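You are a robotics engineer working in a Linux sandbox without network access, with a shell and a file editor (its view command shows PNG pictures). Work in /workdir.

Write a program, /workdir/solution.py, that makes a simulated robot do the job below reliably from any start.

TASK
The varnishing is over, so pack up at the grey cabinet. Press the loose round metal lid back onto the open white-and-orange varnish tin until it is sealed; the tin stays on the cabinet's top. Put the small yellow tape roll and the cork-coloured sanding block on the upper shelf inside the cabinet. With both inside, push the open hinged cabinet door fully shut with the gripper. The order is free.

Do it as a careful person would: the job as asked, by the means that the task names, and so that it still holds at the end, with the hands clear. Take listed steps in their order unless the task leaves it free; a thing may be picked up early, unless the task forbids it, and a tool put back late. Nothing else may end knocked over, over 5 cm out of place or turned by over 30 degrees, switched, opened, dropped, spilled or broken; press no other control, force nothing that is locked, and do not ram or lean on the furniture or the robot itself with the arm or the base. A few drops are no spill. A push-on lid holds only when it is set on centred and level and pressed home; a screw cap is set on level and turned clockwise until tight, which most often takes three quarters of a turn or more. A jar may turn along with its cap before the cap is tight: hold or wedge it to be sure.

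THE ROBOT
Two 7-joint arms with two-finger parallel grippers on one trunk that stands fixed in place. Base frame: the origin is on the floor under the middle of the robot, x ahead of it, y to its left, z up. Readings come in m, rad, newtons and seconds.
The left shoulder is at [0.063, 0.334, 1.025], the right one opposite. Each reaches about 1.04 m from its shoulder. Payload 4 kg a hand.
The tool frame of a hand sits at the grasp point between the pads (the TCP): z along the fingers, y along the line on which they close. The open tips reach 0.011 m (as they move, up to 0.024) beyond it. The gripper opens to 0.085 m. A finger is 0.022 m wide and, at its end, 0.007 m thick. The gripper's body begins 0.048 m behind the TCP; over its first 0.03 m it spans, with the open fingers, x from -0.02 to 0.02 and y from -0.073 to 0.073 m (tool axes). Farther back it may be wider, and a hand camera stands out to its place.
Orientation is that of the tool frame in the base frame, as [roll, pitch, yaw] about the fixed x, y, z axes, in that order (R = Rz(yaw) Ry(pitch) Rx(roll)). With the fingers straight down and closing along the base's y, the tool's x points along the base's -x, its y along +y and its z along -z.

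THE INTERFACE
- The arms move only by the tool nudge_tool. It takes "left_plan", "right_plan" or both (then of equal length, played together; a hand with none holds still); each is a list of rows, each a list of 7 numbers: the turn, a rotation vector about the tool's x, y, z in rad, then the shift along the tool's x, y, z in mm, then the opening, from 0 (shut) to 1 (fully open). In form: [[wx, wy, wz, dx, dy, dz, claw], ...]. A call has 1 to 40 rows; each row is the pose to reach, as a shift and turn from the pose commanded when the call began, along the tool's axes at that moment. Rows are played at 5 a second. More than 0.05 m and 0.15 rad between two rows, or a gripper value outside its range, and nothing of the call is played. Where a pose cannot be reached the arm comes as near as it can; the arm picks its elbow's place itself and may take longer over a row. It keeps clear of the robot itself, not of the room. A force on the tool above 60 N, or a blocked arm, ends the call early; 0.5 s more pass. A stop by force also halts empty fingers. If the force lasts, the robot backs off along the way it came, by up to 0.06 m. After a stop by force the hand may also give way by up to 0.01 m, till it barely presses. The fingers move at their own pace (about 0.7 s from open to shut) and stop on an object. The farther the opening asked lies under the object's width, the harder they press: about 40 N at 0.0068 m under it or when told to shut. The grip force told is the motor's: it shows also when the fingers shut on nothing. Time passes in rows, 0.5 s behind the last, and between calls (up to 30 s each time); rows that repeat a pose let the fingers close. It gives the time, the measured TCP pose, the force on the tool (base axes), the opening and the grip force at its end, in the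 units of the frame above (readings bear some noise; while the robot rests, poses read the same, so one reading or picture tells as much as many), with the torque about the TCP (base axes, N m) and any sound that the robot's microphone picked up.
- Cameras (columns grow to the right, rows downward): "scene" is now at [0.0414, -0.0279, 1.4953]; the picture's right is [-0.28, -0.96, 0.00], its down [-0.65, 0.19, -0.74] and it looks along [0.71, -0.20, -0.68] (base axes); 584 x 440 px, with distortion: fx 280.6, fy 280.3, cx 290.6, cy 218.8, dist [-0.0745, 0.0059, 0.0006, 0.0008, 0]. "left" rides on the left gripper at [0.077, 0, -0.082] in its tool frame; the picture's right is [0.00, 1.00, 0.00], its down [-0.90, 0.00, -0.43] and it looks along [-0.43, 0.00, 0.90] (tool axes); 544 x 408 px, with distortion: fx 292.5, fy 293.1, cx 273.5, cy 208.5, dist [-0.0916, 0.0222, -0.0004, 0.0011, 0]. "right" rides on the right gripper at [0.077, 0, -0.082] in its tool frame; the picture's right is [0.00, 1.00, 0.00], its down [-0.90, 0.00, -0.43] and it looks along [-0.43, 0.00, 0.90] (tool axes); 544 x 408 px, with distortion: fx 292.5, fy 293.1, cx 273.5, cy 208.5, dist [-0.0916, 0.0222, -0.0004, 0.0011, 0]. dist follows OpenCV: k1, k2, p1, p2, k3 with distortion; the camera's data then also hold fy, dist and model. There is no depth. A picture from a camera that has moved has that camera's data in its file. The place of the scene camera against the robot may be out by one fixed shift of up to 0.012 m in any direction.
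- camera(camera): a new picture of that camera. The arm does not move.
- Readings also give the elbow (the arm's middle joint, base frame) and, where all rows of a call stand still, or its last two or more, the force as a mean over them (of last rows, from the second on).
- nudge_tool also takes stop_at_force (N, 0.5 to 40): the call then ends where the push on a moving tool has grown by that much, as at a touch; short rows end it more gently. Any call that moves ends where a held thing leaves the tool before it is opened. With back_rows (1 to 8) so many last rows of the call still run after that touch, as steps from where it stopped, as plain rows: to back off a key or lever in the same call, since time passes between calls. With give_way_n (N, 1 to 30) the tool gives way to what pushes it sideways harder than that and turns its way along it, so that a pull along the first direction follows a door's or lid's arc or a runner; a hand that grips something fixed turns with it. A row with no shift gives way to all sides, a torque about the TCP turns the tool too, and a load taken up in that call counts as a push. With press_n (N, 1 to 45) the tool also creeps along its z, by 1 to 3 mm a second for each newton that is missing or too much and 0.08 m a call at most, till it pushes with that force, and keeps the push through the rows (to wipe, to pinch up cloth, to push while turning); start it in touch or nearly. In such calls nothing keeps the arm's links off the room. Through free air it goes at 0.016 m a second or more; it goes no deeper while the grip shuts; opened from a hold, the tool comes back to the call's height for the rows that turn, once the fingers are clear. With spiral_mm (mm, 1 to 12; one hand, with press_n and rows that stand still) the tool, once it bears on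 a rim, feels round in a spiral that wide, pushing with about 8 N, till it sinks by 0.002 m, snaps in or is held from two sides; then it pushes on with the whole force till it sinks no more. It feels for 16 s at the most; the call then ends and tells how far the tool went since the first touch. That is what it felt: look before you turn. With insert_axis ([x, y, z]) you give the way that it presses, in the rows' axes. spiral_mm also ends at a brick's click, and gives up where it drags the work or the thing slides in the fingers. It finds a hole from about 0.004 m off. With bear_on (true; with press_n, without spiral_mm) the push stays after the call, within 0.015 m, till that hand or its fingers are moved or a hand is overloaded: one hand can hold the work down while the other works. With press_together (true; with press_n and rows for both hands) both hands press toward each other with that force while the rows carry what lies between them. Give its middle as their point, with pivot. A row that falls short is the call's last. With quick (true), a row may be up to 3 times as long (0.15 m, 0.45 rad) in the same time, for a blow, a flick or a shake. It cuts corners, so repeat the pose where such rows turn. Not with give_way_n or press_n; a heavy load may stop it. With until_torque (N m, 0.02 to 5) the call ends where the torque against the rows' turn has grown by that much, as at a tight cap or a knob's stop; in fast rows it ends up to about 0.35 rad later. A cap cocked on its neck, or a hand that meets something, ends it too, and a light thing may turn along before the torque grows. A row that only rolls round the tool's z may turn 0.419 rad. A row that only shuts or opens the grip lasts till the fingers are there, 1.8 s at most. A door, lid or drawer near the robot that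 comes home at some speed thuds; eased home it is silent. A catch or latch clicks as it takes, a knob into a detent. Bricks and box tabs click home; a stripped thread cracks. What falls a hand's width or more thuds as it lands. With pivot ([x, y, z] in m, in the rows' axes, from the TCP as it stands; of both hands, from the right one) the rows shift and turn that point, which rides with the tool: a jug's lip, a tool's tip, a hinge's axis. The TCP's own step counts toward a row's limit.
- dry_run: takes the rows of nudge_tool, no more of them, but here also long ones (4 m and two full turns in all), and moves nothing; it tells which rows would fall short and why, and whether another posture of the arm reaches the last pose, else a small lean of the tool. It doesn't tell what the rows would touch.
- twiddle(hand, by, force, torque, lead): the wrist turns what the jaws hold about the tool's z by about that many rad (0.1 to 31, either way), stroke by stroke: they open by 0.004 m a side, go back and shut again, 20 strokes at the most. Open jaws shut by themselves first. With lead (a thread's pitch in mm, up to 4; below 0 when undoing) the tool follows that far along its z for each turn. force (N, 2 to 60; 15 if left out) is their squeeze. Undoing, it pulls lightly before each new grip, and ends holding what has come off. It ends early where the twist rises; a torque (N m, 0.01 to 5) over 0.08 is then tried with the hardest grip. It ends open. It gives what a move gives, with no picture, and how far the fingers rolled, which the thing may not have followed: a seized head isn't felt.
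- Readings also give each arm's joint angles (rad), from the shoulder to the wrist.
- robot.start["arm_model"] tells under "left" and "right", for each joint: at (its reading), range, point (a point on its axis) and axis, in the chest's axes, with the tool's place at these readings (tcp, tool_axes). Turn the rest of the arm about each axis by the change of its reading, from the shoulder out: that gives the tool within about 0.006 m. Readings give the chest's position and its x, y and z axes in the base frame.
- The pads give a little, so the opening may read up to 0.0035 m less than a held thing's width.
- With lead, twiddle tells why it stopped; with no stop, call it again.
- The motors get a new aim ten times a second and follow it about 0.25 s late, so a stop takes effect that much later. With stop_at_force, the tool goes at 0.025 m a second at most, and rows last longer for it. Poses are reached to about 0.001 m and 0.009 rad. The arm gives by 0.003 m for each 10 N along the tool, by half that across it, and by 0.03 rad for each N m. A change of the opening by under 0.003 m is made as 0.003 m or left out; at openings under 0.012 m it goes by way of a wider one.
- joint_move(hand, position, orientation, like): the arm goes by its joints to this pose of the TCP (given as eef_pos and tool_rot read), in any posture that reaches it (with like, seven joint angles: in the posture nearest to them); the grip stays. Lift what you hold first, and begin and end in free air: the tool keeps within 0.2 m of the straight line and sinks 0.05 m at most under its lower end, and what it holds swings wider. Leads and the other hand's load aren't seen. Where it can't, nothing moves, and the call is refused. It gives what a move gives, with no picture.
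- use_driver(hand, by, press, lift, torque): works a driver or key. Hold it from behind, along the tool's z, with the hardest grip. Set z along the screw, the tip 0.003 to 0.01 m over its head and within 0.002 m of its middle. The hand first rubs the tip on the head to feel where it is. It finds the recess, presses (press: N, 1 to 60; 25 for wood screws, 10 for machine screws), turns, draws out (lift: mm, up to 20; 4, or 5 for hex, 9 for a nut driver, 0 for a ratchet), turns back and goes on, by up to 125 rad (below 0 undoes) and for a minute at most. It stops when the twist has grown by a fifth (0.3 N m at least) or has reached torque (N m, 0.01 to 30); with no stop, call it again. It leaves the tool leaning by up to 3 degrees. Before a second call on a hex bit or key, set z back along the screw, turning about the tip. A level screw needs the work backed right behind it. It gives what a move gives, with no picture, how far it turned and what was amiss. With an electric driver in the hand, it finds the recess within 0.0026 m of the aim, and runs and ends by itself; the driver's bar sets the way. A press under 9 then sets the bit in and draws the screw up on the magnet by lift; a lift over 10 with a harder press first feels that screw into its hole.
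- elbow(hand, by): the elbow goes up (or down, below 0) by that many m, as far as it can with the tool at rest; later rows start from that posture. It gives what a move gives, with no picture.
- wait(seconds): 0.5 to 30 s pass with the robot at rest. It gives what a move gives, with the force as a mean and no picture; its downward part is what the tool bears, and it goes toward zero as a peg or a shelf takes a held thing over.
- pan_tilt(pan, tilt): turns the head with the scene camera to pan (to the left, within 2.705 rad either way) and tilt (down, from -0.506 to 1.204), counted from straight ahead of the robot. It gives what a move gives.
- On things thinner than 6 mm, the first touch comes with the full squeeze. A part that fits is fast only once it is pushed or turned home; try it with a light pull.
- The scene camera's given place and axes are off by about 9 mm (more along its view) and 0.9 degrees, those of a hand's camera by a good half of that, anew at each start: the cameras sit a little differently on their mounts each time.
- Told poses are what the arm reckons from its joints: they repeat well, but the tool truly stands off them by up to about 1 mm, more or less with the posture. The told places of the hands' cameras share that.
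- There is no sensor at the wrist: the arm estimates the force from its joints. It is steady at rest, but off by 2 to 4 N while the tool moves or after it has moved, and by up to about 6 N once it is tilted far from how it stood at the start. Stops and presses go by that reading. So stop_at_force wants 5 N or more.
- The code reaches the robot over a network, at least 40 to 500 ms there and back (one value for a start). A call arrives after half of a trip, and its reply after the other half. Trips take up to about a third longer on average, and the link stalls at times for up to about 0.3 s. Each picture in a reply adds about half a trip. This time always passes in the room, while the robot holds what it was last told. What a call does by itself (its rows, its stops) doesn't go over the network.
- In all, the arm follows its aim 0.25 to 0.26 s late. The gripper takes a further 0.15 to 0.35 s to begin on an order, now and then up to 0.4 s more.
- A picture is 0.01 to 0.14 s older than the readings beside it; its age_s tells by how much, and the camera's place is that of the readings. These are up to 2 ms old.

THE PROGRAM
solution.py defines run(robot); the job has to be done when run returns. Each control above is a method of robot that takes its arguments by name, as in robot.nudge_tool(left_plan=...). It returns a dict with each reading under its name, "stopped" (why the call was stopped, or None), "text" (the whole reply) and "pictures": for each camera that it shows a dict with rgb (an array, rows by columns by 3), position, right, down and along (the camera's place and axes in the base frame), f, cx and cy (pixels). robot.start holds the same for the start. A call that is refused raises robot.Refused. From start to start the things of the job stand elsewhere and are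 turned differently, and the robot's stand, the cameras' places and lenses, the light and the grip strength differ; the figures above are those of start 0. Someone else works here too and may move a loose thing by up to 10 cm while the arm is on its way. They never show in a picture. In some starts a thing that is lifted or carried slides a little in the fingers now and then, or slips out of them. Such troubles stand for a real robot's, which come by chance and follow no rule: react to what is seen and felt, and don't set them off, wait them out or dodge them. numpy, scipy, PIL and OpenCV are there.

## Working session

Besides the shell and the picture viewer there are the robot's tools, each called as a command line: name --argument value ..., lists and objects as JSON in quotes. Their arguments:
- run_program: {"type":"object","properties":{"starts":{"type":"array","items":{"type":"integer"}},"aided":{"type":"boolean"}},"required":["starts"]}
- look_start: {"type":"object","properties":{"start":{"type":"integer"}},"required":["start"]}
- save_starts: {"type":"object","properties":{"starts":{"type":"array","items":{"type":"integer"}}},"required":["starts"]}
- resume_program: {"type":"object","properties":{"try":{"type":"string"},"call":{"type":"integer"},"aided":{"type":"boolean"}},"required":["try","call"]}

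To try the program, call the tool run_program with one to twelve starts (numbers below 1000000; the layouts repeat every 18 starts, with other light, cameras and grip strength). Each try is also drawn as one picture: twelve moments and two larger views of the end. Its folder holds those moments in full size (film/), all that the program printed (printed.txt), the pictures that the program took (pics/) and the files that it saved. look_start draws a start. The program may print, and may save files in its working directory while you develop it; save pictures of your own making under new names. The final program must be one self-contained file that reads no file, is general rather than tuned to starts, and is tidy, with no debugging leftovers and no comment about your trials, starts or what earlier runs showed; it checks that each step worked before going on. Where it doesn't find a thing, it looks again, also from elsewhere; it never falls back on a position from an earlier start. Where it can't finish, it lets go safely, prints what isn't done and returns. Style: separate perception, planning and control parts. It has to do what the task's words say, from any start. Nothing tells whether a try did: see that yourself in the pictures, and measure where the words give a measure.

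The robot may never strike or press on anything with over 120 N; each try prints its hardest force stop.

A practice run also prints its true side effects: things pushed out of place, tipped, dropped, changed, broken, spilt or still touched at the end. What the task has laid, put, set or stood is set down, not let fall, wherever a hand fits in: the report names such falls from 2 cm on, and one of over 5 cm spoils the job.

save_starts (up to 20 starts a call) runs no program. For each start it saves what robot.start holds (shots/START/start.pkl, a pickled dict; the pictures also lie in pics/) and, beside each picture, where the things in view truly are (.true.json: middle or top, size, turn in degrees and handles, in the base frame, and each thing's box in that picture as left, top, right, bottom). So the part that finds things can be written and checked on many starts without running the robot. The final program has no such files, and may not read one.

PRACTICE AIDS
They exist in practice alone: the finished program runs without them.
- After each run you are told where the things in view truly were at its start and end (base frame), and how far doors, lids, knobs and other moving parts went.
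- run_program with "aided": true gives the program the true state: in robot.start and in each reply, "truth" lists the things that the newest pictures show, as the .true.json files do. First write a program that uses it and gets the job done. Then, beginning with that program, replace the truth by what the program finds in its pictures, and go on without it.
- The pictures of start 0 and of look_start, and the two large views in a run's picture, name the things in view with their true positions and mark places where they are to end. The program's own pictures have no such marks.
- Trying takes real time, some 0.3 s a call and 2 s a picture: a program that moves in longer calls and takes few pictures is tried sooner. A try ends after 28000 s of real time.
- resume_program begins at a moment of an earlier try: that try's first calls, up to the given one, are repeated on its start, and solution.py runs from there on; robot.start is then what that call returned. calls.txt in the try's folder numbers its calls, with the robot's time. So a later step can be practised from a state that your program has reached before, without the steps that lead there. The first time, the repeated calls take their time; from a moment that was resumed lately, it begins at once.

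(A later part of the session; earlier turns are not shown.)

```bash
cd /workdir/dev; cat a_head.py b_perc.py
```

```text
"""Pack up at the grey cabinet: seal the varnish tin, shelve the tape and the sanding block, shut the door.

The file has five parts: the known shapes, perception, planning, control, and the job itself.
Lengths are in metres, angles in radians, forces in newtons, and places in the robot's base frame.
The cabinet's own frame has its origin on the floor under the middle of its front, with u running
into the cabinet and v to the left.
"""
from collections import namedtuple
from contextlib import suppress
from functools import lru_cache
from itertools import product

import cv2
import numpy as np
from scipy.ndimage import binary_dilation, distance_transform_edt, map_coordinates
from scipy.optimize import least_squares
from scipy.sparse.csgraph import dijkstra
from scipy.spatial.transform import Rotation

# ======================================================================================
# Known shapes and plain geometry
# ======================================================================================

TOP_Z = 0.900               # the cabinet's top
TOP_THICKNESS = 0.022
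HALF_WIDTH = 0.374
DEPTH = 0.450
SHELF_Z = 0.482             # the upper shelf
SHELF_FRONT = 0.031
FLOOR_Z = 0.070             # the cabinet's floor
HINGE_V = -0.349
DOOR_WIDTH = 0.347
DOOR_THICKNESS = 0.018
DOOR_TOP = 0.875
SIDE_WALL_V = -0.500

TIN_RADIUS, TIN_HEIGHT = 0.053, 0.117
LID_RADIUS, LID_HEIGHT, DOT_RADIUS = 0.0525, 0.0035, 0.0163
TAPE_RADIUS, TAPE_HEIGHT = 0.031, 0.019
BLOCK_SIZE = np.array([0.110, 0.062, 0.030])
RIM_Z = TOP_Z + TIN_HEIGHT

FULL_OPENING = 0.085
FINGER_WIDTH = 0.022
FINGER_THICKNESS = 0.007

PLATFORM_MIDDLE, PLATFORM_HALF, PLATFORM_Z = np.array([0.035, 0.0]), np.array([0.13, 0.45]), 0.745

UP = np.array([0.0, 0.0, 1.0])
HANDS = ("right", "left")
OTHER = {"right": "left", "left": "right"}

Pose = namedtuple("Pose", "p R")


class Trouble(Exception):
    """A step did not work out."""


class NoWay(Trouble):
    """The arm cannot get there without meeting something."""


class NotFound(Trouble):
    """A thing does not show in the pictures."""


class Slipped(Trouble):
    """What the hand held has left it."""


def unit(vector):
    vector = np.asarray(vector, float)
    return vector / np.linalg.norm(vector)


def level(heading):
    """The level unit vector with that heading."""
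    return np.array([np.cos(heading), np.sin(heading), 0.0])


def heading_of(vector):
    return float(np.arctan2(vector[1], vector[0]))


def wrap(angle):
    return (angle + np.pi) % (2 * np.pi) - np.pi


def about_z(angle):
    return np.column_stack([level(angle), level(angle + np.pi / 2), UP])


def at_height(point, z):
    return np.array([point[0], point[1], z])


def flat_distance(a, b):
    return float(np.hypot(a[0] - b[0], a[1] - b[1]))


def shifted(pose, shift):
    return Pose(pose.p + shift, pose.R)


def angle_between(a, b):
    return float(Rotation.from_matrix(a.T @ b).magnitude())


def hand_axes(heading, pitch, roll=0.0):
    """Tool axes with the fingers along heading and pitch below level; at roll 0 the camera is on top."""
    z = level(heading) * np.cos(pitch) - UP * np.sin(pitch)
    x = level(heading) * np.sin(pitch) + UP * np.cos(pitch)
    return np.column_stack([x, np.cross(z, x), z]) @ about_z(roll)


def tip_reach(opening):
    """How far the finger tips stand beyond the TCP at that opening."""
    return float(np.sqrt(0.0575 ** 2 - (opening / 2 - 0.0056) ** 2)) - 0.0332


def between(a, b, count):
    """count evenly spaced poses after a, the last of them b."""
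    turn = Rotation.from_matrix(a.R.T @ b.R).as_rotvec()
    return [Pose(a.p + (b.p - a.p) * t, a.R @ Rotation.from_rotvec(turn * t).as_matrix())
            for t in np.arange(1, count + 1) / count]


def steps_needed(a, b, step, turn):
    return max(1, int(np.ceil(max(np.linalg.norm(b.p - a.p) / step, angle_between(a.R, b.R) / turn))))


class Cabinet:
    """Where the cabinet stands, and how far its right door is open."""

    def __init__(self, x, y, yaw, door):
        self.origin, self.yaw, self.door = np.array([x, y, 0.0]), yaw, door
        self.axes = about_z(yaw)
        self.inward, self.leftward = self.axes[:, 0], self.axes[:, 1]

    def place(self, uvz):
        return self.origin + np.asarray(uvz, float) @ self.axes.T

    def local(self, points):
        return (np.asarray(points, float) - self.origin) @ self.axes

    def on_door(self, along, out, z, angle=None):
        """The point so far along the door from its hinge and so far out from its outer face."""
        angle = self.door if angle is None else angle
        return self.place(np.array([0.0, HINGE_V, z]) + about_z(angle) @ [-out, along, 0.0])


# ======================================================================================
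# Perception
# ======================================================================================

# A patch of colour: an upright prism with that footprint, at these heights over what it stands on.
Shape = namedtuple("Shape", "colour half corner heights hole", defaults=(0.0,))
Sighting = namedtuple("Sighting", "place yaw shape score doubt", defaults=(1.0, 0.0))
Surface = namedtuple("Surface", "z u_range v_range")


def round_shape(colour, radius, heights, hole=0.0):
    return Shape(colour, np.array([radius, radius]), radius, heights, hole)


def block_shape(length, width, height):
    return Shape("orange", np.array([length, width]) / 2, 0.003, tuple(np.linspace(0.001, height, 7)))


DOT = round_shape("orange", DOT_RADIUS, (LID_HEIGHT,))
TIN_MOUTH = round_shape("orange", 0.0435, (TIN_HEIGHT - 0.004,))
TAPE = round_shape("yellow", TAPE_RADIUS, tuple(np.linspace(0.001, TAPE_HEIGHT, 5)), hole=0.020)
BLOCK = block_shape(*BLOCK_SIZE)
BLOCK_ON_EDGE = block_shape(*BLOCK_SIZE[[0, 2, 1]])
# The whole of those things that are known by a patch on them.
BODIES = {"tin": round_shape(None, TIN_RADIUS, tuple(np.linspace(0, TIN_HEIGHT + LID_HEIGHT, 9))),
          "lid": round_shape(None, LID_RADIUS, (LID_HEIGHT,))}

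TOP = Surface(TOP_Z, (0.0, DEPTH), (-HALF_WIDTH, HALF_WIDTH))
SHELF = Surface(SHELF_Z, (SHELF_FRONT, 0.30), (-0.345, 0.0))


def ramp(value, low, high):
    return np.clip((value - low) / (high - low), 0, 1)


def outline_distance(offsets, half, corner):
    """Signed distance in the plane from a rectangle with rounded corners."""
    a, b = np.moveaxis(np.abs(offsets) - half + corner, -1, 0)
    return np.hypot(np.maximum(a, 0), np.maximum(b, 0)) + np.minimum(np.maximum(a, b), 0) - corner


class Camera:
    """A picture's camera, put right by its mounting error: a shift and a turn in its own axes."""

    def __init__(self, picture, error=np.zeros(6)):
        told = np.array([picture["right"], picture["down"], picture["along"]], float)
        self.position = np.array(picture["position"]) + error[:3] @ told
        self.axes = Rotation.from_rotvec(error[3:]).as_matrix() @ told
        self.focal = np.array([picture["f"], picture.get("fy", picture["f"])])
        self.middle = np.array([picture["cx"], picture["cy"]])
        self.distortion = np.array(picture.get("dist", np.zeros(5)), float)
        self.size = np.array(picture["rgb"].shape[1::-1])

    def project(self, points):
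        """The pixels of points, and which of them lie in the picture."""
        seen = (points - self.position) @ self.axes.T
        x, y = np.moveaxis(seen[..., :2] / np.maximum(seen[..., 2:], 1e-3), -1, 0).clip(-3, 3)
        k1, k2, p1, p2, k3 = self.distortion
        r = x * x + y * y
        radial = 1 + r * (k1 + r * (k2 + r * k3))
        pixels = np.stack([x * radial + 2 * p1 * x * y + p2 * (r + 2 * x * x),
                           y * radial + 2 * p2 * x * y + p1 * (r + 2 * y * y)], axis=-1) * self.focal + self.middle
        return pixels, (r < 2.5) & ((pixels > 2) & (pixels < self.size - 3)).all(axis=-1)

    def rays(self):
        """The unit ray of each pixel."""
        pixels = np.stack(np.meshgrid(*map(np.arange, self.size)), axis=-1).reshape(-1, 1, 2)
        flat = cv2.undistortPoints((pixels - self.middle) / self.focal, np.eye(3), self.distortion)[:, 0]
        rays = np.column_stack([flat, np.ones(len(flat))]) @ self.axes
        return (rays / np.linalg.norm(rays, axis=1, keepdims=True)).reshape(*self.size[::-1], 3)


class View(Camera):
    """A picture, and which of its pixels show the room rather than the robot (given as balls)."""

    def __init__(self, picture, error, robot_balls, doubt=0.0):
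        super().__init__(picture, error)
        self.picture, self.robot_balls, self.doubt, self.tints = picture, robot_balls, doubt, {}
        self.rgb = np.asarray(picture["rgb"], np.float32)
        self.ray = self.rays()
        self.free = outline_distance(self.trace(PLATFORM_Z) - PLATFORM_MIDDLE, PLATFORM_HALF + 0.02, 0.0) > 0
        for middle, radius in zip(*robot_balls):
            far = np.linalg.norm(middle - self.position)
            if far > 1.15 * radius:
                self.free &= self.ray @ (middle - self.position) < np.sqrt(far ** 2 - (1.1 * radius) ** 2)

    def corrected(self, error):
        """The same picture, once its camera's mounting error is known."""
        return View(self.picture, error, self.robot_balls)

    def trace(self, z, pixels=...):
        """Where the rays of those pixels come down to height z."""
        ray = self.ray[pixels]
        drop = max(self.position[2] - z, 1e-4)
        return self.position[:2] + ray[..., :2] * (drop / np.maximum(-ray[..., 2:], 1e-6))

    def lookup(self, image, points, outside=0.0):
        """An image's values at the pixels of points."""
        pixels, inside = self.project(points)
        flat = np.where(inside[..., None], pixels, -9).reshape(-1, 2)
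        return map_coordinates(image, flat[:, ::-1].T, order=1, cval=outside).reshape(inside.shape)

    def colours(self, cabinet, surface):
        """How orange and how yellow each pixel is, with the grey surface as the measure of white."""
        if surface not in self.tints:
            self.tints[surface] = self.measure_colours(cabinet, surface)
        return self.tints[surface]

    def measure_colours(self, cabinet, surface):
        spot = cabinet.local(np.dstack([self.trace(surface.z), np.zeros(self.free.shape)]))
        on_it = self.free & within(spot[..., 0], *surface.u_range) & within(spot[..., 1], *surface.v_range)
        smooth = cv2.GaussianBlur(self.rgb, (0, 0), 0.8)
        sample = smooth[on_it if on_it.sum() > 1000 else self.free] + 1
        sample /= sample.mean(axis=1, keepdims=True)
        cast = sample[:, 0] - sample[:, 2]
        tint = np.median(sample[cast <= np.percentile(cast, 15) + 0.18], axis=0)
        red, green, blue = np.moveaxis(smooth / tint, -1, 0)
        warmth, hue = (red - blue) / (red + green + blue + 15), (green - blue) / np.maximum(red - blue, 1)
        washed_out = ramp(smooth[..., 0], 232, 250)     # there, orange looks paler and yellower than it is
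        warm = ramp(warmth * (1 + 0.7 * washed_out), 0.07, 0.19)
        yellow = ramp(hue - 2.5 * washed_out * np.maximum(0, 0.2 - warmth), 0.66, 0.78)
        return {"orange": warm * (1 - yellow), "yellow": warm * yellow}


def within(values, low, high):
    return (values > low) & (values < high)


def miss_distance(view, pixels, shape, foot, x, y, yaw):
    """How far the rays of those pixels pass outside the shape, as it stands at that place on height foot."""
    turn = about_z(yaw)[:2, :2]
    offsets = [(view.trace(foot + height, pixels) - (x, y)) @ turn for height in shape.heights]
    miss = np.min([outline_distance(offset, shape.half, shape.corner) for offset in offsets], axis=0)
    return np.maximum(miss, shape.hole - np.linalg.norm(offsets[-1], axis=-1)) if shape.hole else miss


def fit_shape(view, colour, usable, shape, foot, guess):
    """Move the shape from the guess (x, y, yaw) till it covers its patch of colour; the score is their overlap."""
    turning = shape.corner < shape.half.max()
    pose, extent = np.array(guess, float), np.hypot(*shape.half) + shape.heights[-1] - shape.heights[0]
    grain = np.linalg.norm(view.position - [*pose[:2], foot + shape.heights[-1]]) / view.focal[0]
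    near = np.nonzero(usable & (np.linalg.norm(view.trace(foot + shape.heights[-1]) - pose[:2], axis=-1) < extent + 0.04))
    near = tuple(index[::len(near[0]) // 9000 + 1] for index in near)
    for softness, band in ((max(0.003, grain), 0.02), (0.8 * grain, 0.004 + 2 * grain)):
        chosen = np.abs(miss_distance(view, near, shape, foot, *pose)) < band
        pixels = tuple(index[chosen] for index in near)
        if len(pixels[0]) < 20:
            return None

        def mismatch(free):
            miss = miss_distance(view, pixels, shape, foot, *free[:2], free[-1] if turning else 0.0)
            return 0.5 - 0.5 * np.tanh(miss / softness) - colour[pixels]

        count = 3 if turning else 2
        pose[:count] = least_squares(mismatch, pose[:count], x_scale=[0.01, 0.01, 0.2][:count], max_nfev=12).x
    miss = miss_distance(view, near, shape, foot, *pose)
    inside, patch = miss < 0, (colour[near] > 0.5) & (miss < 0.008 + grain)
    grid = np.mgrid[-1:1:9j, -1:1:9j].reshape(2, -1).T * shape.half * 0.85 @ about_z(pose[2])[:2, :2].T + pose[:2]
    shown = view.lookup(usable.astype(np.float32), np.column_stack([grid, np.full(81, foot + shape.heights[-1])])).mean()
    score = (inside & patch).sum() / max((inside | patch).sum(), 1) * min(1.0, shown / 0.7)
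    place = np.array([*pose[:2], foot])
    sight = view.position - place - UP * shape.heights[-1]
    doubt = view.doubt + 0.008 * (sight @ sight) / max(sight[2], 0.01) + 0.02 * (1 - shown)
    return Sighting(place, pose[2], shape, score, doubt)


def covered(view, thing, shape, margin):
    """The pixels that a thing of that shape covers."""
    return miss_distance(view, ..., shape._replace(hole=0.0), thing.place[2], *thing.place[:2], thing.yaw) < margin


def sightings(view, cabinet, surface, shape, foot=None, hidden=False, tries=3):
    """The places on a surface where the picture, but for its hidden pixels, shows the shape; best first."""
    foot = surface.z if foot is None else foot
    colour, usable, cell = view.colours(cabinet, surface)[shape.colour], view.free & ~np.array(hidden), 0.004
    u, v = np.meshgrid(np.arange(surface.u_range[0] - 0.05, surface.u_range[1] + 0.03, cell),
                       np.arange(surface.v_range[0] - 0.05, surface.v_range[1] + 0.05, cell))
    places = cabinet.place(np.dstack([u, v, np.full(u.shape, foot + np.mean(shape.heights))]))
    plan = view.lookup(colour * usable, places).astype(np.float32)
    spread = np.sqrt(shape.half.prod()) / cell
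    blob = cv2.GaussianBlur(plan, (0, 0), 0.7 * spread) - cv2.GaussianBlur(plan, (0, 0), 1.4 * spread)
    peaks = np.argwhere((blob >= cv2.dilate(blob, np.ones((9, 9)))) & (blob > 0.06))
    found = []
    for peak in sorted(map(tuple, peaks), key=lambda peak: -blob[peak])[:tries]:
        offsets = (places - places[peak])[..., :2]
        offsets = offsets[(plan > 0.5) & (np.linalg.norm(offsets, axis=-1) < 0.07)]
        yaw = heading_of(np.linalg.eigh(offsets.T @ offsets)[1][:, 1])
        seen = fit_shape(view, colour, usable, shape, foot, (*places[peak][:2], yaw))
        if seen is not None:
            u, v, _ = cabinet.local(seen.place)
            if within(u, *(surface.u_range + np.array([-0.03, 0.03]))) and within(v, *(surface.v_range + np.array([-0.03, 0.03]))):
                found.append(seen)
    return sorted(found, key=lambda seen: -seen.score)


class Hold:
    """How a thing looks to the camera of the hand that has just closed on it."""

    def __init__(self, view, pose, thing):
        shape = thing.shape
        face = np.mgrid[-1:1:61j, -1:1:61j, 0:1].reshape(3, -1).T * np.r_[shape.half + 0.006, 0]
        face = face[outline_distance(face[:, :2], shape.half, shape.corner) < 0.006]
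        face = thing.place + UP * shape.heights[-1] + face @ about_z(thing.yaw).T
        face = face[view.lookup(view.free.astype(np.float32), face) > 0.9]
        self.face, self.up, self.look = (face - pose.p) @ pose.R, UP @ pose.R, view.lookup(self.warmth(view), face)

    @staticmethod
    def warmth(view):
        smooth = cv2.GaussianBlur(view.rgb, (0, 0), 1.2)
        return (smooth[..., 0] - smooth[..., 2]) / (smooth.sum(axis=2) + 15)

    def has_slid(self, view, pose):
        """Has the thing sunk or tipped in the fingers since, by more than a little?"""
        warmth, depths = self.warmth(view), np.arange(0.0, 0.031, 0.002)
        likeness = [np.corrcoef(self.look, view.lookup(warmth, pose.p + (self.face - self.up * depth) @ pose.R.T))[0, 1] for depth in depths]
        DBG('held: sunk', depths[np.argmax(likeness)], round(max(likeness), 2), round(likeness[0], 2))
        return depths[np.argmax(likeness)] > 0.005 or likeness[0] < 0.7


def mounting_error(shots, height):
    """A hand camera's mounting error, from pictures and the pixels where they show one point of known height.

    Returns the error, the point, and the worst misfit in pixels.
    """
    def misfit(values):
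        point = np.r_[values[6:], height]
        return np.concatenate([Camera(picture, values[:6]).project(point)[0] - pixel for picture, pixel, _ in shots])

    def residuals(values):
        return np.r_[misfit(values) / 0.7, values[:6] / [0.004, 0.004, 0.008, 0.009, 0.009, 0.009]]

    values = least_squares(residuals, np.r_[np.zeros(6), shots[-1][2][:2]], x_scale=0.005).x
    return values[:6], np.r_[values[6:], height], np.abs(misfit(values)).max()
```

```bash
cd /workdir/dev; cat b_cab.py b_top.py
```

```text
DIRECTIONS = 12             # in which a picture is searched for edges

# Straight edges as (start, end): the cabinet's in its frame, the door's as they lie with it shut, from its hinge.
BODY_EDGES = [((0, -HALF_WIDTH, TOP_Z), (0, HALF_WIDTH, TOP_Z)),
              ((0, -HALF_WIDTH, TOP_Z), (DEPTH, -HALF_WIDTH, TOP_Z)),
              ((0, HALF_WIDTH, TOP_Z), (DEPTH, HALF_WIDTH, TOP_Z)),
              ((DEPTH, -HALF_WIDTH, TOP_Z), (DEPTH, HALF_WIDTH, TOP_Z)),
              ((0, HINGE_V, TOP_Z - TOP_THICKNESS), (0, 0, TOP_Z - TOP_THICKNESS)),
              ((0, 0, FLOOR_Z), (0, 0, DOOR_TOP)),
              ((0, HINGE_V, FLOOR_Z), (0, 0, FLOOR_Z)),
              ((SHELF_FRONT, HINGE_V, SHELF_Z), (SHELF_FRONT, -0.03, SHELF_Z))]
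DOOR_EDGES = [((0, 0, DOOR_TOP), (0, DOOR_WIDTH, DOOR_TOP)),
              ((DOOR_THICKNESS, 0, DOOR_TOP), (DOOR_THICKNESS, DOOR_WIDTH, DOOR_TOP)),
              ((DOOR_THICKNESS, DOOR_WIDTH, FLOOR_Z), (DOOR_THICKNESS, DOOR_WIDTH, DOOR_TOP)),
              ((DOOR_THICKNESS, 0, FLOOR_Z), (DOOR_THICKNESS, DOOR_WIDTH, FLOOR_Z))]


def dashes(edges, spacing):
    """Short dashes (start, end) along the edges; upright edges get half as many."""
    found = []
    for start, end in np.array(edges, float):
        count = int(np.linalg.norm((end - start) * [1, 1, 0.5]) / spacing) + 1
        found += [(point, point + 0.005 * unit(end - start))
                  for point in start + np.outer((np.arange(count) + 0.5) / count, end - start)]
    return np.array(found)


def turned(points, angles):
    """The points (..., dashes, 2, 3) turned about z by each of the angles."""
    cos, sin = np.cos(angles)[:, None, None], np.sin(angles)[:, None, None]
    x, y, z = np.moveaxis(points, -1, 0)
    return np.stack([cos * x - sin * y, sin * x + cos * y, z + 0 * cos], axis=-1)


def cabinet_dashes(poses, spacing):
    """The dashes of the cabinet's edges for each pose (x, y, yaw, door angle)."""
    body = dashes(BODY_EDGES, spacing)
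    door = turned(dashes(DOOR_EDGES, spacing), poses[:, 3]) + [0, HINGE_V, 0]
    local = np.concatenate([np.broadcast_to(body, (len(poses), *body.shape)), door], axis=1)
    return turned(local, poses[:, 2]) + (poses[:, :3] * [1, 1, 0])[:, None, None]


class Edges:
    """How clearly a view shows an edge, for each pixel and each direction."""

    def __init__(self, view, length=5.0):
        self.view = view
        grey = np.log(view.rgb.mean(axis=2) + 10)
        x, y = np.meshgrid(*[np.arange(-12, 13)] * 2)
        self.strength = np.empty((DIRECTIONS, *grey.shape), np.float32)
        for k in range(DIRECTIONS):
            cos, sin, _ = level(np.pi * k / DIRECTIONS)
            along, across = cos * x + sin * y, cos * y - sin * x
            kernel = across * np.exp(-0.5 * (along / length) ** 2 - 0.5 * (across / 0.9) ** 2)
            step = np.abs(cv2.filter2D(grey, -1, kernel / np.maximum(kernel, 0).sum()))
            self.strength[k] = np.sqrt(step) * np.minimum(1, step / (cv2.dilate(step, np.ones((3, 3))) + 1e-6)) ** 0.5
        self.strength = np.tanh(self.strength / 0.4)
        self.maps = {}

    def within_reach(self, reach):
        """The strongest edge within so many pixels, less what is usual round there."""
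        if reach not in self.maps:
            disc = cv2.getStructuringElement(cv2.MORPH_ELLIPSE, (2 * reach + 1,) * 2)
            maps = [cv2.dilate(strength * self.view.free, disc) for strength in self.strength]
            self.maps[reach] = np.array([(m - cv2.blur(m, (41 + 6 * reach,) * 2)) * self.view.free for m in maps])
        return self.maps[reach]

    def support(self, dashes, reach):
        """How well the picture bears out each dash; 0 for those that it does not show."""
        pixels, inside = self.view.project(dashes)
        run = pixels[..., 1, :] - pixels[..., 0, :]
        direction = np.round(np.arctan2(run[..., 1], run[..., 0]) * DIRECTIONS / np.pi) % DIRECTIONS
        where = np.array([direction, pixels[..., 0, 1], pixels[..., 0, 0]])
        return map_coordinates(self.within_reach(reach), where, order=int(reach == 0)) * inside[..., 0]


def climb(score, poses, spread, reaches):
    """Improve poses by trying ever nearer ones round the best; score(poses, reach) rates them."""
    random = np.random.default_rng(0)
    for reach in reaches:
        poses = np.vstack([poses, poses[random.integers(len(poses), size=600)] + random.normal(size=(600, len(spread))) * spread])
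        scores = score(poses, reach)
        poses, spread = poses[np.argsort(-scores)[:12]], np.multiply(spread, 0.7)
    return poses[0], scores.max()


def cabinet_score(edges, spacing):
    def score(poses, reach):
        parts = np.array_split(poses, len(poses) // 3000 + 1)
        support = [sum(e.support(cabinet_dashes(part, spacing), reach) for e in edges).mean(axis=1) for part in parts]
        return np.concatenate(support) * (poses[:, 3] > 0.3)
    return score


def find_cabinet(views):
    """Search for the cabinet anywhere within reach in front of the robot; also tell how well it shows."""
    edges = [Edges(view) for view in views]
    u, v, yaw = np.mgrid[0.25:0.96:0.035, -0.65:0.4:0.035, -0.9:1.25:0.06].reshape(3, -1)
    poses = np.column_stack([u * np.cos(yaw) - v * np.sin(yaw), u * np.sin(yaw) + v * np.cos(yaw), yaw, np.full(len(u), 1.6)])
    poses = poses[np.argsort(-cabinet_score(edges, 0.07)(poses, 6))[:400]]
    poses = np.vstack([poses * [1, 1, 1, 0] + [0, 0, 0, door] for door in np.arange(0.4, 1.9, 0.1)])
    score = cabinet_score(edges, 0.035)
    poses, best = poses[np.argsort(-score(poses, 5))], []
    while len(poses) and len(best) < 6:
        best.append(climb(score, poses[:1], (0.015, 0.015, 0.03, 0.08), (4, 3, 2, 1, 1, 0, 0)))
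        poses = poses[np.abs((poses - poses[0]) / [0.05, 0.05, 0.1, 0.3]).max(axis=1) > 1]
    pose, clearness = max(best, key=lambda found: found[1])
    return Cabinet(*pose), clearness


def refine_cabinet(views, cabinet):
    """Fit the cabinet to close views, starting from a place that is off by a few centimetres."""
    guess = np.array([[*cabinet.origin[:2], cabinet.yaw, cabinet.door]])
    pose, clearness = climb(cabinet_score([Edges(view) for view in views], 0.015), guess,
                            (0.015, 0.015, 0.02, 0.04), (6, 4, 3, 2, 1, 1, 0, 0, 0, 0))
    return Cabinet(*pose), clearness


def door_angle(view, cabinet):
    """The angle at which a view from above shows the door's top edge stand out; None if it shows none."""
    angles = np.radians(np.arange(4, 110, 0.5))
    top_edges = cabinet.place(turned(dashes(DOOR_EDGES[:2], 0.01), angles) + [0, HINGE_V, 0])
    shown = view.lookup(view.free.astype(np.float32), top_edges[..., 0, :]).sum(axis=1)
    clearness = Edges(view).support(top_edges, 1).sum(axis=1) / np.maximum(shown, top_edges.shape[1] / 2)
    return angles[np.argmax(clearness)] if clearness.max() > 0.25 else None


def circle(middle, radius, angles):
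    """Points round a level circle; middle and radius may be many."""
    return middle + np.asarray(radius)[..., None] * np.stack([np.cos(angles), np.sin(angles), 0 * angles], axis=-1)


def tin_outline(edges, place):
    """How clearly a view shows the rim, the two sides and the foot of a tin at that place."""
    toward = edges.view.position - place
    facing, half = heading_of(toward), np.arccos(min(1.0, TIN_RADIUS / np.hypot(*toward[:2])))
    arc = np.array([0.0, 0.05])
    rim = circle(at_height(place, RIM_Z), TIN_RADIUS, np.linspace(0, 2 * np.pi, 20, endpoint=False)[:, None] + arc)
    foot = circle(place, TIN_RADIUS, facing + np.linspace(-half, half, 10)[:, None] + arc)
    sides = dashes([(point, point + UP * TIN_HEIGHT) for point in circle(place, TIN_RADIUS, facing + np.array([-half, half]))], 0.006)
    outline = np.vstack([rim, foot, sides]) if half > 0.9 else rim
    return edges.support(outline, 2).sum() / max(edges.view.project(outline[:, 0])[1].sum(), len(outline) / 2)


def centre_of_rings(view, guess):
    """The middle of the fine rings that edge the tin's mouth or its lid, near a guess at their height; and their clearness."""
    grey = np.log(cv2.GaussianBlur(view.rgb.mean(axis=2), (0, 0), 0.6) + 10)
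    rings = circle(0.0, np.arange(0.043, 0.056, 0.0005)[:, None], np.linspace(0, 2 * np.pi, 60, endpoint=False))
    best = np.array(guess, float)
    for step, count in ((0.001, 7), (0.00025, 4)):
        middles = best + np.mgrid[-count:count + 1, -count:count + 1, 0:1].reshape(3, -1).T * step
        points = middles[:, None, None] + rings
        steps = np.tanh(np.diff(view.lookup(grey, points), axis=1) / 0.08)
        clearness = (steps.mean(axis=2) ** 2).sum(axis=1)
        best = middles[np.argmax(clearness)]
    return best, clearness.max()


class Clutter:
    """The space just over the cabinet's top, as cells. A cell counts as filled till pictures show bare grey through it."""

    CELL = 0.008
    LOW = np.array([0.0, -HALF_WIDTH, TOP_Z + 0.012])
    HIGH = np.array([DEPTH, HALF_WIDTH, TOP_Z + 0.095])

    def __init__(self, cabinet):
        self.cabinet = cabinet
        self.cells = cabinet.place(np.moveaxis(np.mgrid[tuple(slice(a, b, self.CELL) for a, b in zip(self.LOW, self.HIGH))], 0, -1))
        self.shown, self.marked = np.zeros((2, *self.cells.shape[:3]))
        self.gaps = None

    def add(self, view, ours, hidden):
        """Count a picture in, the more the nearer it is. ours are the pixels of the job's flat things, hidden those of the tin."""
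        smooth = cv2.GaussianBlur(view.rgb, (0, 0), 1.0)
        shade = np.log(smooth + 10) - np.log(cv2.medianBlur(smooth.astype(np.uint8), 61) + 10.0)
        warm = sum(view.colours(self.cabinet, TOP).values()) > 0.3
        marks = ((np.abs(shade.mean(axis=2)) > 0.13) | warm) & ~ours
        marks = cv2.dilate(marks.astype(np.float32), np.ones((7, 7)))
        shown = view.lookup((view.free & ~hidden).astype(np.float32), self.cells) > 0.9
        weight = shown * (0.2 / np.linalg.norm(self.cells - view.position, axis=-1)) ** 2
        self.shown += weight
        self.marked += weight * (view.lookup(marks, self.cells) > 0.5)
        self.gaps = None

    def leave_out(self, place, radius):
        """Take the cells round a place as empty, since a known thing stands there."""
        self.shown += 5 * (np.linalg.norm((self.cells - place)[..., :2], axis=-1) < radius)
        self.gaps = None

    def filled(self):
        """The filled cells, less those that would float with nothing under them."""
        filled = self.marked >= 0.83 * self.shown
        for layer in range(3, filled.shape[2]):
            filled[..., layer] &= binary_dilation(filled[..., layer - 1])
        return filled

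    def distance(self, points):
        if self.gaps is None:
            self.gaps = distance_transform_edt(~np.pad(self.filled(), 12), sampling=self.CELL) - self.CELL / 2
        where = np.moveaxis((self.cabinet.local(points) - self.LOW) / self.CELL + 12, -1, 0)
        return map_coordinates(self.gaps, where, order=1, cval=1.0)


class Scene:
    """What is known of the cabinet and of the things of the job."""

    SHAPES = {"lid": (DOT,), "tape": (TAPE,), "block": (BLOCK, BLOCK_ON_EDGE)}
    LIKELY = 0.72           # the least score of a sighting that is believed
    NEARBY = 0.14           # how far from its last place a thing is still taken to be the same

    def __init__(self, cabinet):
        self.cabinet, self.clutter = cabinet, Clutter(cabinet)
        self.wanted = {"tin", "lid", "tape", "block"}       # what is to be found on the top
        self.on_top, self.on_shelf = {}, {}

    def expect(self, name, thing):
        """A thing has left the hand: it is to be sought on the top, first of all below that place."""
        self.wanted.add(name)
        u, _, z = self.cabinet.local(thing.place)
        if u > -0.06 and z > TOP_Z - 0.01:
            self.on_top[name] = thing._replace(place=at_height(thing.place, TOP_Z), doubt=0.02)

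    def tin_pixels(self, view):
        tin = self.on_top.get("tin")
        if tin is None:
            return np.zeros(view.free.shape, bool)
        return covered(view, tin, BODIES["tin"], 0.004 + min(0.03, tin.doubt + view.doubt))

    def spot(self, view, name):
        """The view's best sighting of a thing on the top, near its last place if it has one; or None."""
        if name == "tin":
            found = sightings(view, self.cabinet, TOP, TIN_MOUTH)
            edges = Edges(view, 2.5) if found else None
            found = [seen._replace(score=min(seen.score + 0.1, 0.5 + 1.5 * tin_outline(edges, seen.place))) for seen in found]
        else:
            hidden = self.tin_pixels(view)
            found = [seen for shape in self.SHAPES[name] for seen in sightings(view, self.cabinet, TOP, shape, hidden=hidden)]
        if name in self.on_top:
            found = [seen for seen in found if flat_distance(seen.place, self.on_top[name].place) < self.NEARBY]
        return self.best(found)

    def best(self, found):
        return max((seen for seen in found if seen.score > self.LIKELY), key=lambda seen: seen.score, default=None)

    def spot_lid_on_tin(self, view):
        found = sightings(view, self.cabinet, TOP, DOT, foot=RIM_Z)
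        return self.best(seen for seen in found if flat_distance(seen.place, self.on_top["tin"].place) < self.NEARBY)

    def spot_on_shelf(self, view, name):
        return self.best(seen for shape in self.SHAPES[name] for seen in sightings(view, self.cabinet, SHELF, shape))

    def take_in(self, view, target=None):
        """Bring the places on the top up to date with a view; return its sighting of the target, if any."""
        found = {}
        for name in ("tin", "lid", "tape", "block"):
            seen = self.spot(view, name) if name in self.wanted else None
            if seen is None:
                continue
            if name == "tin" and seen.doubt < 0.003:
                seen = seen._replace(place=at_height(centre_of_rings(view, at_height(seen.place, RIM_Z - 0.001))[0], TOP_Z))
            known, found[name] = self.on_top.get(name), seen
            if name == target or known is None or (seen.score > 0.8 and (
                    seen.doubt < known.doubt or flat_distance(seen.place, known.place) > seen.doubt + known.doubt)):
                self.on_top[name] = seen
        return found.get(target)

    def carve(self, view):
        """Learn from a view where the top is bare."""
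        ours = np.zeros(view.free.shape, bool)
        for name, thing in self.on_top.items():
            if name == "tin":
                self.clutter.leave_out(thing.place, TIN_RADIUS + 0.02)
            else:
                ours |= covered(view, thing, BODIES.get(name, thing.shape), 0.008)
        self.clutter.add(view, ours, self.tin_pixels(view))
```

```bash
cd /workdir/dev; cat c_plan.py
```

```text
# ======================================================================================
# Planning
# ======================================================================================

Option = namedtuple("Option", "cost poses note", defaults=(None,))
Plan = namedtuple("Plan", "cost poses note first last")

ARM_MARGIN = 0.015          # the least room for the links; the hand may come closer
ROUTE_MARGIN = 0.020        # the least room for any part on the way between two jobs
CARRY_TILT = 0.3            # how far a steadily carried thing may tilt
CARRY_RISE = 0.09           # and how far it may rise over the higher end of its way


class Solid(namedtuple("Solid", "name centre half yaw corner", defaults=(0.0, 0.0))):
    """An upright box with rounded upright edges."""

    def distance(self, points):
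        offsets = (points - self.centre) @ about_z(self.yaw)
        side, end = outline_distance(offsets[..., :2], self.half[:2], self.corner), np.abs(offsets[..., 2]) - self.half[2]
        return np.hypot(np.maximum(side, 0), np.maximum(end, 0)) + np.minimum(np.maximum(side, end), 0)


class Shrunk(namedtuple("Shrunk", "name solid leeway")):
    """A solid whose extent is in doubt, taken as smaller by the leeway."""

    def distance(self, points):
        return self.solid.distance(points) + self.leeway


def slab(name, low, high):
    low, high = np.array(low, float), np.array(high, float)
    return Solid(name, (low + high) / 2, (high - low) / 2)


def drum(name, middle, radius, low, high):
    return Solid(name, at_height(middle, (low + high) / 2), np.array([radius, radius, (high - low) / 2]), 0.0, radius)


TRUNK = [slab("trunk", (-0.10, -0.45, 0.66), (0.165, 0.45, 0.745)),
         slab("trunk", (-0.12, -0.12, 0.0), (0.12, 0.12, 0.70)),
         drum("trunk", (-0.04, 0.0), 0.045, 0.70, 1.50),
         drum("trunk", (-0.03, 0.0), 0.115, 1.41, 1.66)]


def furniture(cabinet):
    """The cabinet without its right door, the walls of its corner, the wall shelf and the bench beside it."""
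    inner = -HINGE_V
    parts = [slab("top", (0, -HALF_WIDTH, TOP_Z - TOP_THICKNESS), (DEPTH, HALF_WIDTH, TOP_Z)),
             slab("left half", (0, 0, 0), (DEPTH, HALF_WIDTH, TOP_Z - TOP_THICKNESS)),
             slab("left half", (DOOR_THICKNESS, -0.02, 0), (DEPTH, 0, SHELF_Z + 0.06)),
             slab("left handle", (-0.04, 0.02, 0.48), (0, 0.06, 0.64)),
             slab("side", (0, -HALF_WIDTH, 0), (DEPTH, -inner, TOP_Z - TOP_THICKNESS)),
             slab("shelf", (SHELF_FRONT, -inner, 0), (DEPTH, 0, SHELF_Z)),
             slab("wall", (DEPTH + 0.005, -1.5, 0), (2.0, 2.5, 3)),
             slab("wall", (-2.5, -2.0, 0), (2.0, SIDE_WALL_V, 3)),
             slab("wall shelf", (0.20, -0.6, 1.53), (0.5, 0.6, 1.9)),
             slab("wall shelf", (0.30, -0.6, 1.39), (0.5, 0.6, 1.6)),
             slab("bench", (-1.5, 0.86, 0), (0.3, 2.0, 1.0)),
             slab("bench", (-1.5, 0.98, 0), (0.3, 2.0, 1.25))]
    return [Solid(s.name, cabinet.place(s.centre), s.half, cabinet.yaw) for s in parts]


def door_solids(cabinet, angle):
    """The right door and its handle, at that angle."""
    yaw = cabinet.yaw + angle
    return [Solid("door", cabinet.on_door(DOOR_WIDTH / 2, -DOOR_THICKNESS / 2, DOOR_TOP / 2, angle),
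                  np.array([DOOR_THICKNESS, DOOR_WIDTH, DOOR_TOP]) / 2, yaw),
            Solid("handle", cabinet.on_door(DOOR_WIDTH - 0.04, 0.02, 0.56, angle), np.array([0.02, 0.02, 0.08]), yaw)]


def thing_solid(name, thing):
    """The room that a thing takes, with what is in doubt about its place."""
    shape, doubt = BODIES.get(name, thing.shape), min(thing.doubt, 0.03)
    height = shape.heights[-1]
    return Solid(name, thing.place + UP * height / 2, np.r_[shape.half + doubt, height / 2], thing.yaw, shape.corner + doubt)


def hand_balls(opening):
    """Balls (x, y, z, radius in the tool frame) that fill the hand; the first FINGER_BALLS are the fingers."""
    y, tip = opening / 2, tip_reach(opening)
    finger = [(-0.007, y + 0.0035, tip - 0.004, 0.0045), (0.007, y + 0.0035, tip - 0.004, 0.0045),
              (0, y + 0.005, tip - 0.020, 0.012), (0, y + 0.012, tip - 0.046, 0.019)]
    knuckle = [(0, 0.025 + y / 2, -0.055, 0.021), (0, 0.052, -0.075, 0.019), (0.058, 0.028, -0.150, 0.026)]
    middle = [(0, 0, -0.098, 0.042), (0, 0, -0.135, 0.046), (0.080, 0, -0.090, 0.026), (0.058, 0, -0.150, 0.026),
              (0, 0, -0.175, 0.048), (0, 0, -0.215, 0.048)]
    both = lambda balls: [(x, side * y, z, r) for x, y, z, r in balls for side in (-1, 1)]
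    return np.array(both(finger) + both(knuckle) + middle)


FINGER_BALLS = 8
# Balls along the links: from joint, to joint, share of the way, radius.
LINK_BALLS = [(1, 3, t, 0.058) for t in (0.0, 0.15, 0.3, 0.45, 0.6, 0.75, 0.88)] + [(3, 5, 0.0, 0.064)] + \
             [(3, 5, t, 0.052) for t in (0.2, 0.4, 0.6, 0.8)] + [(5, 6, 0.0, 0.056), (5, 6, 0.3, 0.052)]
UPPER_ARM_BALLS, WRIST_BALLS = 6, 3


class Arm:
    """One arm's kinematics, for many postures at once."""

    def __init__(self, model, chest):
        self.at = np.array(model["at"])
        self.low, self.high = np.array(model["range"]).T
        self.point = np.array(model["point"]) + chest
        self.axis = np.array([unit(axis) for axis in model["axis"]])
        self.tcp = np.array(model["tcp"]) + chest
        self.tool = Rotation.from_matrix(np.array(model["tool_axes"]).T).as_matrix()
        self.shoulder = self.point[1]

    def forward(self, q):
        """The joints' points and axes, the TCP and the tool's axes for each posture."""
        q = np.atleast_2d(q)
        turn, shift = np.tile(np.eye(3), (len(q), 1, 1)), np.zeros((len(q), 3))
        points, axes = np.empty((2, len(q), 7, 3))
        for j in range(7):
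            points[:, j], axes[:, j] = turn @ self.point[j] + shift, turn @ self.axis[j]
            turn = turn @ Rotation.from_rotvec(np.outer(q[:, j] - self.at[j], self.axis[j])).as_matrix()
            shift = points[:, j] - turn @ self.point[j]
        return points, axes, turn @ self.tcp + shift, turn @ self.tool

    def pose(self, q):
        _, _, tcp, tool = self.forward(q)
        return Pose(tcp[0], tool[0])

    def converge(self, q, p, R, rounds):
        """Lead each posture to its pose by the least joint motion; also tell which ones got there."""
        q = np.array(np.atleast_2d(q), float)
        for done in range(rounds + 1):
            points, axes, tcp, tool = self.forward(q)
            miss = np.hstack([p - tcp, 0.3 * Rotation.from_matrix(R @ tool.transpose(0, 2, 1)).as_rotvec()])
            if done == rounds:
                return q, np.linalg.norm(miss, axis=1) < 1e-3
            back = np.concatenate([np.cross(axes, tcp[:, None] - points), 0.3 * axes], axis=2)
            step = (back @ np.linalg.solve(back.transpose(0, 2, 1) @ back + 1e-4 * np.eye(6), miss[..., None]))[..., 0]
            step *= np.minimum(1, 0.6 / (np.abs(step).max(axis=1, keepdims=True) + 1e-9))
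            q = np.clip(q + step, self.low, self.high)

    def balls(self, q, in_hand):
        """Middles and radii of the balls that fill the links, then of those given in the tool frame."""
        points, _, tcp, tool = self.forward(q)
        links = np.stack([points[:, a] + (points[:, b] - points[:, a]) * t for a, b, t, _ in LINK_BALLS], axis=1)
        hand = tcp[:, None] + in_hand[:, :3] @ tool.transpose(0, 2, 1)
        return np.concatenate([links, hand], axis=1), np.r_[[ball[3] for ball in LINK_BALLS], in_hand[:, 3]]


class Planner:
    """Finds postures and routes for one arm among solids and beside the other arm.

    touch names the solids that the fingers and the load may meet; load holds balls in the tool frame.
    """

    def __init__(self, arm, posture, other_balls, solids, opening, touch=(), load=()):
        self.arm, self.posture, self.other = arm, np.array(posture), other_balls
        self.solids, self.touch = solids, touch
        self.in_hand = np.vstack([np.reshape(load, (-1, 4)), hand_balls(opening)])
        self.touching = len(load) + FINGER_BALLS
        self.random = np.random.default_rng(0)

    def hand_gaps(self, middles):
        """The least distance from the hand's balls to each solid."""
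        firsts = [self.touching if solid.name in self.touch else 0 for solid in self.solids]
        return np.stack([(solid.distance(middles[..., first:, :]) - self.in_hand[first:, 3]).min(axis=-1)
                         for solid, first in zip(self.solids, firsts)], axis=-1)

    def gaps(self, q):
        """For each posture: the hand's gaps to the solids, and the gaps of the links and toward the robot itself."""
        middles, radii = self.arm.balls(q, self.in_hand)
        count = len(LINK_BALLS)
        gaps = [solid.distance(middles[:, 1:count]) - radii[1:count] for solid in self.solids]
        column = drum("column", self.arm.shoulder, 0.06, 0.70, self.arm.shoulder[2])
        far = count - WRIST_BALLS
        gaps += [solid.distance(middles) - radii for solid in TRUNK]
        gaps.append(column.distance(middles[:, far:]) - radii[far:])
        gaps.append(ball_gaps(middles[:, far:], radii[far:], middles[:, :UPPER_ARM_BALLS], radii[:UPPER_ARM_BALLS]))
        gaps.append(ball_gaps(middles, radii, *self.other) - 0.01)
        return self.hand_gaps(middles[:, count:]), np.column_stack([gap.min(axis=1) for gap in gaps])

    def plans(self, options, margin=0.004, seeds=24, most=40):
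        """Plans for the options, best first. An option is a chain of poses that the tool follows in straight lines."""
        if not options:
            return []
        legs = range(len(options[0].poses) - 1)
        counts = [max(steps_needed(o.poses[k], o.poses[k + 1], 0.02, 0.1) for o in options) for k in legs]
        chains = [[o.poses[0]] + [pose for k in legs for pose in between(o.poses[k], o.poses[k + 1], counts[k])]
                  for o in options]
        p = np.array([[pose.p for pose in chain] for chain in chains])
        R = np.array([[pose.R for pose in chain] for chain in chains])
        hand_room = self.hand_gaps(p[:, :, None] + self.in_hand[:, :3] @ R.transpose(0, 1, 3, 2)).min(axis=(1, 2))
        stretch = np.linalg.norm(p - 0.31 * R[..., 2] - self.arm.shoulder, axis=2)
        cost = np.array([o.cost for o in options]) + 60 * np.maximum(0, margin + 0.012 - hand_room)
        usable = np.flatnonzero((hand_room >= margin) & (stretch.max(axis=1) < 0.732) & (stretch.min(axis=1) > 0.24))
        usable = usable[np.argsort(cost[usable])]
        for first in range(0, len(usable), most):
            which = np.repeat(usable[first:first + most], seeds)
            q = self.random.uniform(self.arm.low, self.arm.high, (len(which), 7))
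            q[::seeds] = self.posture
            q, reached = self.arm.converge(q, p[which, 0], R[which, 0], 25)
            found = self.follow(q[reached], which[reached], p, R)
            plans = [Plan(cost[k] + strain, options[k].poses, options[k].note, a, b) for k, a, b, strain in found]
            if plans:
                return sorted(plans, key=lambda plan: plan.cost + effort(plan.first, self.posture))
        return []

    def follow(self, q, which, p, R):
        """Run the postures along their chains; return (chain, first posture, last posture, strain) for the good ones."""
        first, strain = q, np.zeros(len(q))
        for k in range(p.shape[1]):
            if not len(q):
                return []
            moved, good = self.arm.converge(q, p[which, k], R[which, k], 3)
            leap = np.abs(moved - q).max(axis=1)
            to_limit = np.minimum(moved - self.arm.low, self.arm.high - moved).min(axis=1)
            link_room = self.gaps(moved)[1].min(axis=1)
            good &= (leap < 0.3) & (to_limit > 0.05) & (link_room > ARM_MARGIN)
            strain = np.max([strain, 25 * (0.05 - link_room), 4 * (0.3 - to_limit), 5 * (leap - 0.12),
                             2 * (0.5 - moved[:, 3]), 1.5 * (0.3 - np.abs(moved[:, 5]))], axis=0)
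            q, first, which, strain = moved[good], first[good], which[good], strain[good]
        return list(zip(which, first, q, strain))

    def route(self, goal, start=None, sway=np.inf, known=()):
        """Postures to go through, each in a straight line of the joints, up to the goal; None if none are found.

        sway is how many times the steady carry's tilt and rise the tool may have; known are postures worth trying.
        """
        ends = np.array([self.posture if start is None else start, goal])
        gaps_at_ends, (_, _, end_points, (axes, _)) = np.hstack(self.gaps(ends)), self.arm.forward(ends)

        def steady(q):
            _, _, tcp, tool = self.arm.forward(q)
            tilt = np.arccos(np.clip(tool[:, 2] @ axes[2], -1, 1))
            return (tilt < sway * CARRY_TILT) & (tcp[:, 2] < end_points[:, 2].max() + sway * CARRY_RISE)

        def edge_clear(a, b, slope):
            # A gap that is narrow at either end may begin so, but has to widen with the slope.
            q = np.linspace(a, b, int(np.abs(b - a).max() / 0.025) + 2)
            needed = (gaps_at_ends - 0.003 + slope * np.abs(q[:, None] - ends).max(axis=2, keepdims=True)).min(axis=1)
            return steady(q).all() and (np.hstack(self.gaps(q)) >= np.minimum(ROUTE_MARGIN, needed)).all()

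        def improved(path, shift, shake, slope):
            q = self.detours(path, shift, shake, axes if np.isfinite(sway) else None)
            nodes = np.vstack([ends, path[1:-1], q[steady(q)][:140]])
            order = lazy_shortest_path(np.hstack([nodes, 3 * self.arm.forward(nodes)[2]]), lambda a, b: edge_clear(nodes[a], nodes[b], slope))
            return None if order is None else nodes[order]

        path = np.vstack([ends[0], *known[:-1], goal])
        if all(edge_clear(a, b, 0.03 if len(known) else 0.12) for a, b in zip(path, path[1:])):
            return list(path[1:])
        for shift, shake, slope in ((0.10, 0.1, 0.12), (0.18, 0.3, 0.08), (0.10, 0.6, 0.04), (0.10, 1.0, 0.03)):
            found = improved(path, shift, shake, slope)
            if found is not None:
                shorter = improved(found, 0.05, 0.15, slope) if len(found) > 3 else None
                return list((found if shorter is None else shorter)[1:])
        return None

    def detours(self, path, shift, shake, axes, count=700):
        """Free postures round a path, with the joints shaken and the tool shifted by about so much.

        If axes are given, the tool is as level in them as in those axes.
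        """
        along = self.random.uniform(-0.1, len(path) - 0.9, count)
        q = np.column_stack([np.interp(along, np.arange(len(path)), joint) for joint in path.T])
        q += self.random.normal(size=q.shape) * shake * self.random.uniform(0.3, 1.2, (count, 1))
        _, _, tcp, tool = self.arm.forward(q)
        if axes is not None:
            turn = tool @ axes.T
            tool = Rotation.from_rotvec(np.outer(np.arctan2(turn[:, 1, 0] - turn[:, 0, 1], turn[:, 0, 0] + turn[:, 1, 1]), UP)).as_matrix() @ axes
        q = self.arm.converge(q, tcp + self.random.normal(size=tcp.shape) * shift, tool, 4)[0]
        q = q[((q > self.arm.low + 0.1) & (q < self.arm.high - 0.1)).all(axis=1)]
        return q[np.hstack(self.gaps(q)).min(axis=1) > ROUTE_MARGIN + 0.01]


def best_pair(takes, puts, posture):
    """Of the plans for taking a thing and those for putting it down, the two that go best together; and their cost."""
    from_here = [take.cost + 0.3 * effort(posture, take.first) for take in takes]
    between_them = effort(np.array([take.last for take in takes])[:, None], np.array([put.first for put in puts]))
    costs = np.add.outer(from_here, [put.cost for put in puts]) + 2 * between_them
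    take, put = np.unravel_index(costs.argmin(), costs.shape)
    return takes[take], puts[put], costs.min()


def effort(a, b):
    """What it costs to go from one posture to another."""
    return 0.35 * np.abs(a - b).max(axis=-1) + 0.08 * np.abs(a - b).sum(axis=-1)


def ball_gaps(middles, radii, other_middles, other_radii):
    """For each of the first balls, the gap to the nearest of the others."""
    squares = (middles ** 2).sum(-1)[..., None] + (other_middles ** 2).sum(-1)[..., None, :] \
        - 2 * middles @ np.swapaxes(other_middles, -1, -2)
    return (np.sqrt(np.maximum(squares, 0)) - other_radii).min(axis=-1) - radii


def lazy_shortest_path(nodes, edge_clear, checks=250):
    """The shortest path from node 0 to node 1, testing only edges that a shortest path would use."""
    weights = np.linalg.norm(nodes[:, None] - nodes, axis=2) ** 1.15 + 0.25
    passed = set()
    while checks > 0:
        lengths, before = dijkstra(weights, indices=0, return_predecessors=True)
        if not np.isfinite(lengths[1]):
            return None
        path = [1]
        while path[0]:
            path.insert(0, before[path[0]])
        for a, b in zip(path, path[1:]):
            if (a, b) not in passed:
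                checks -= 1
                if not edge_clear(a, b):
                    weights[a, b] = weights[b, a] = np.inf
                    break
                passed.add((a, b))
        else:
            return path
    return None
```

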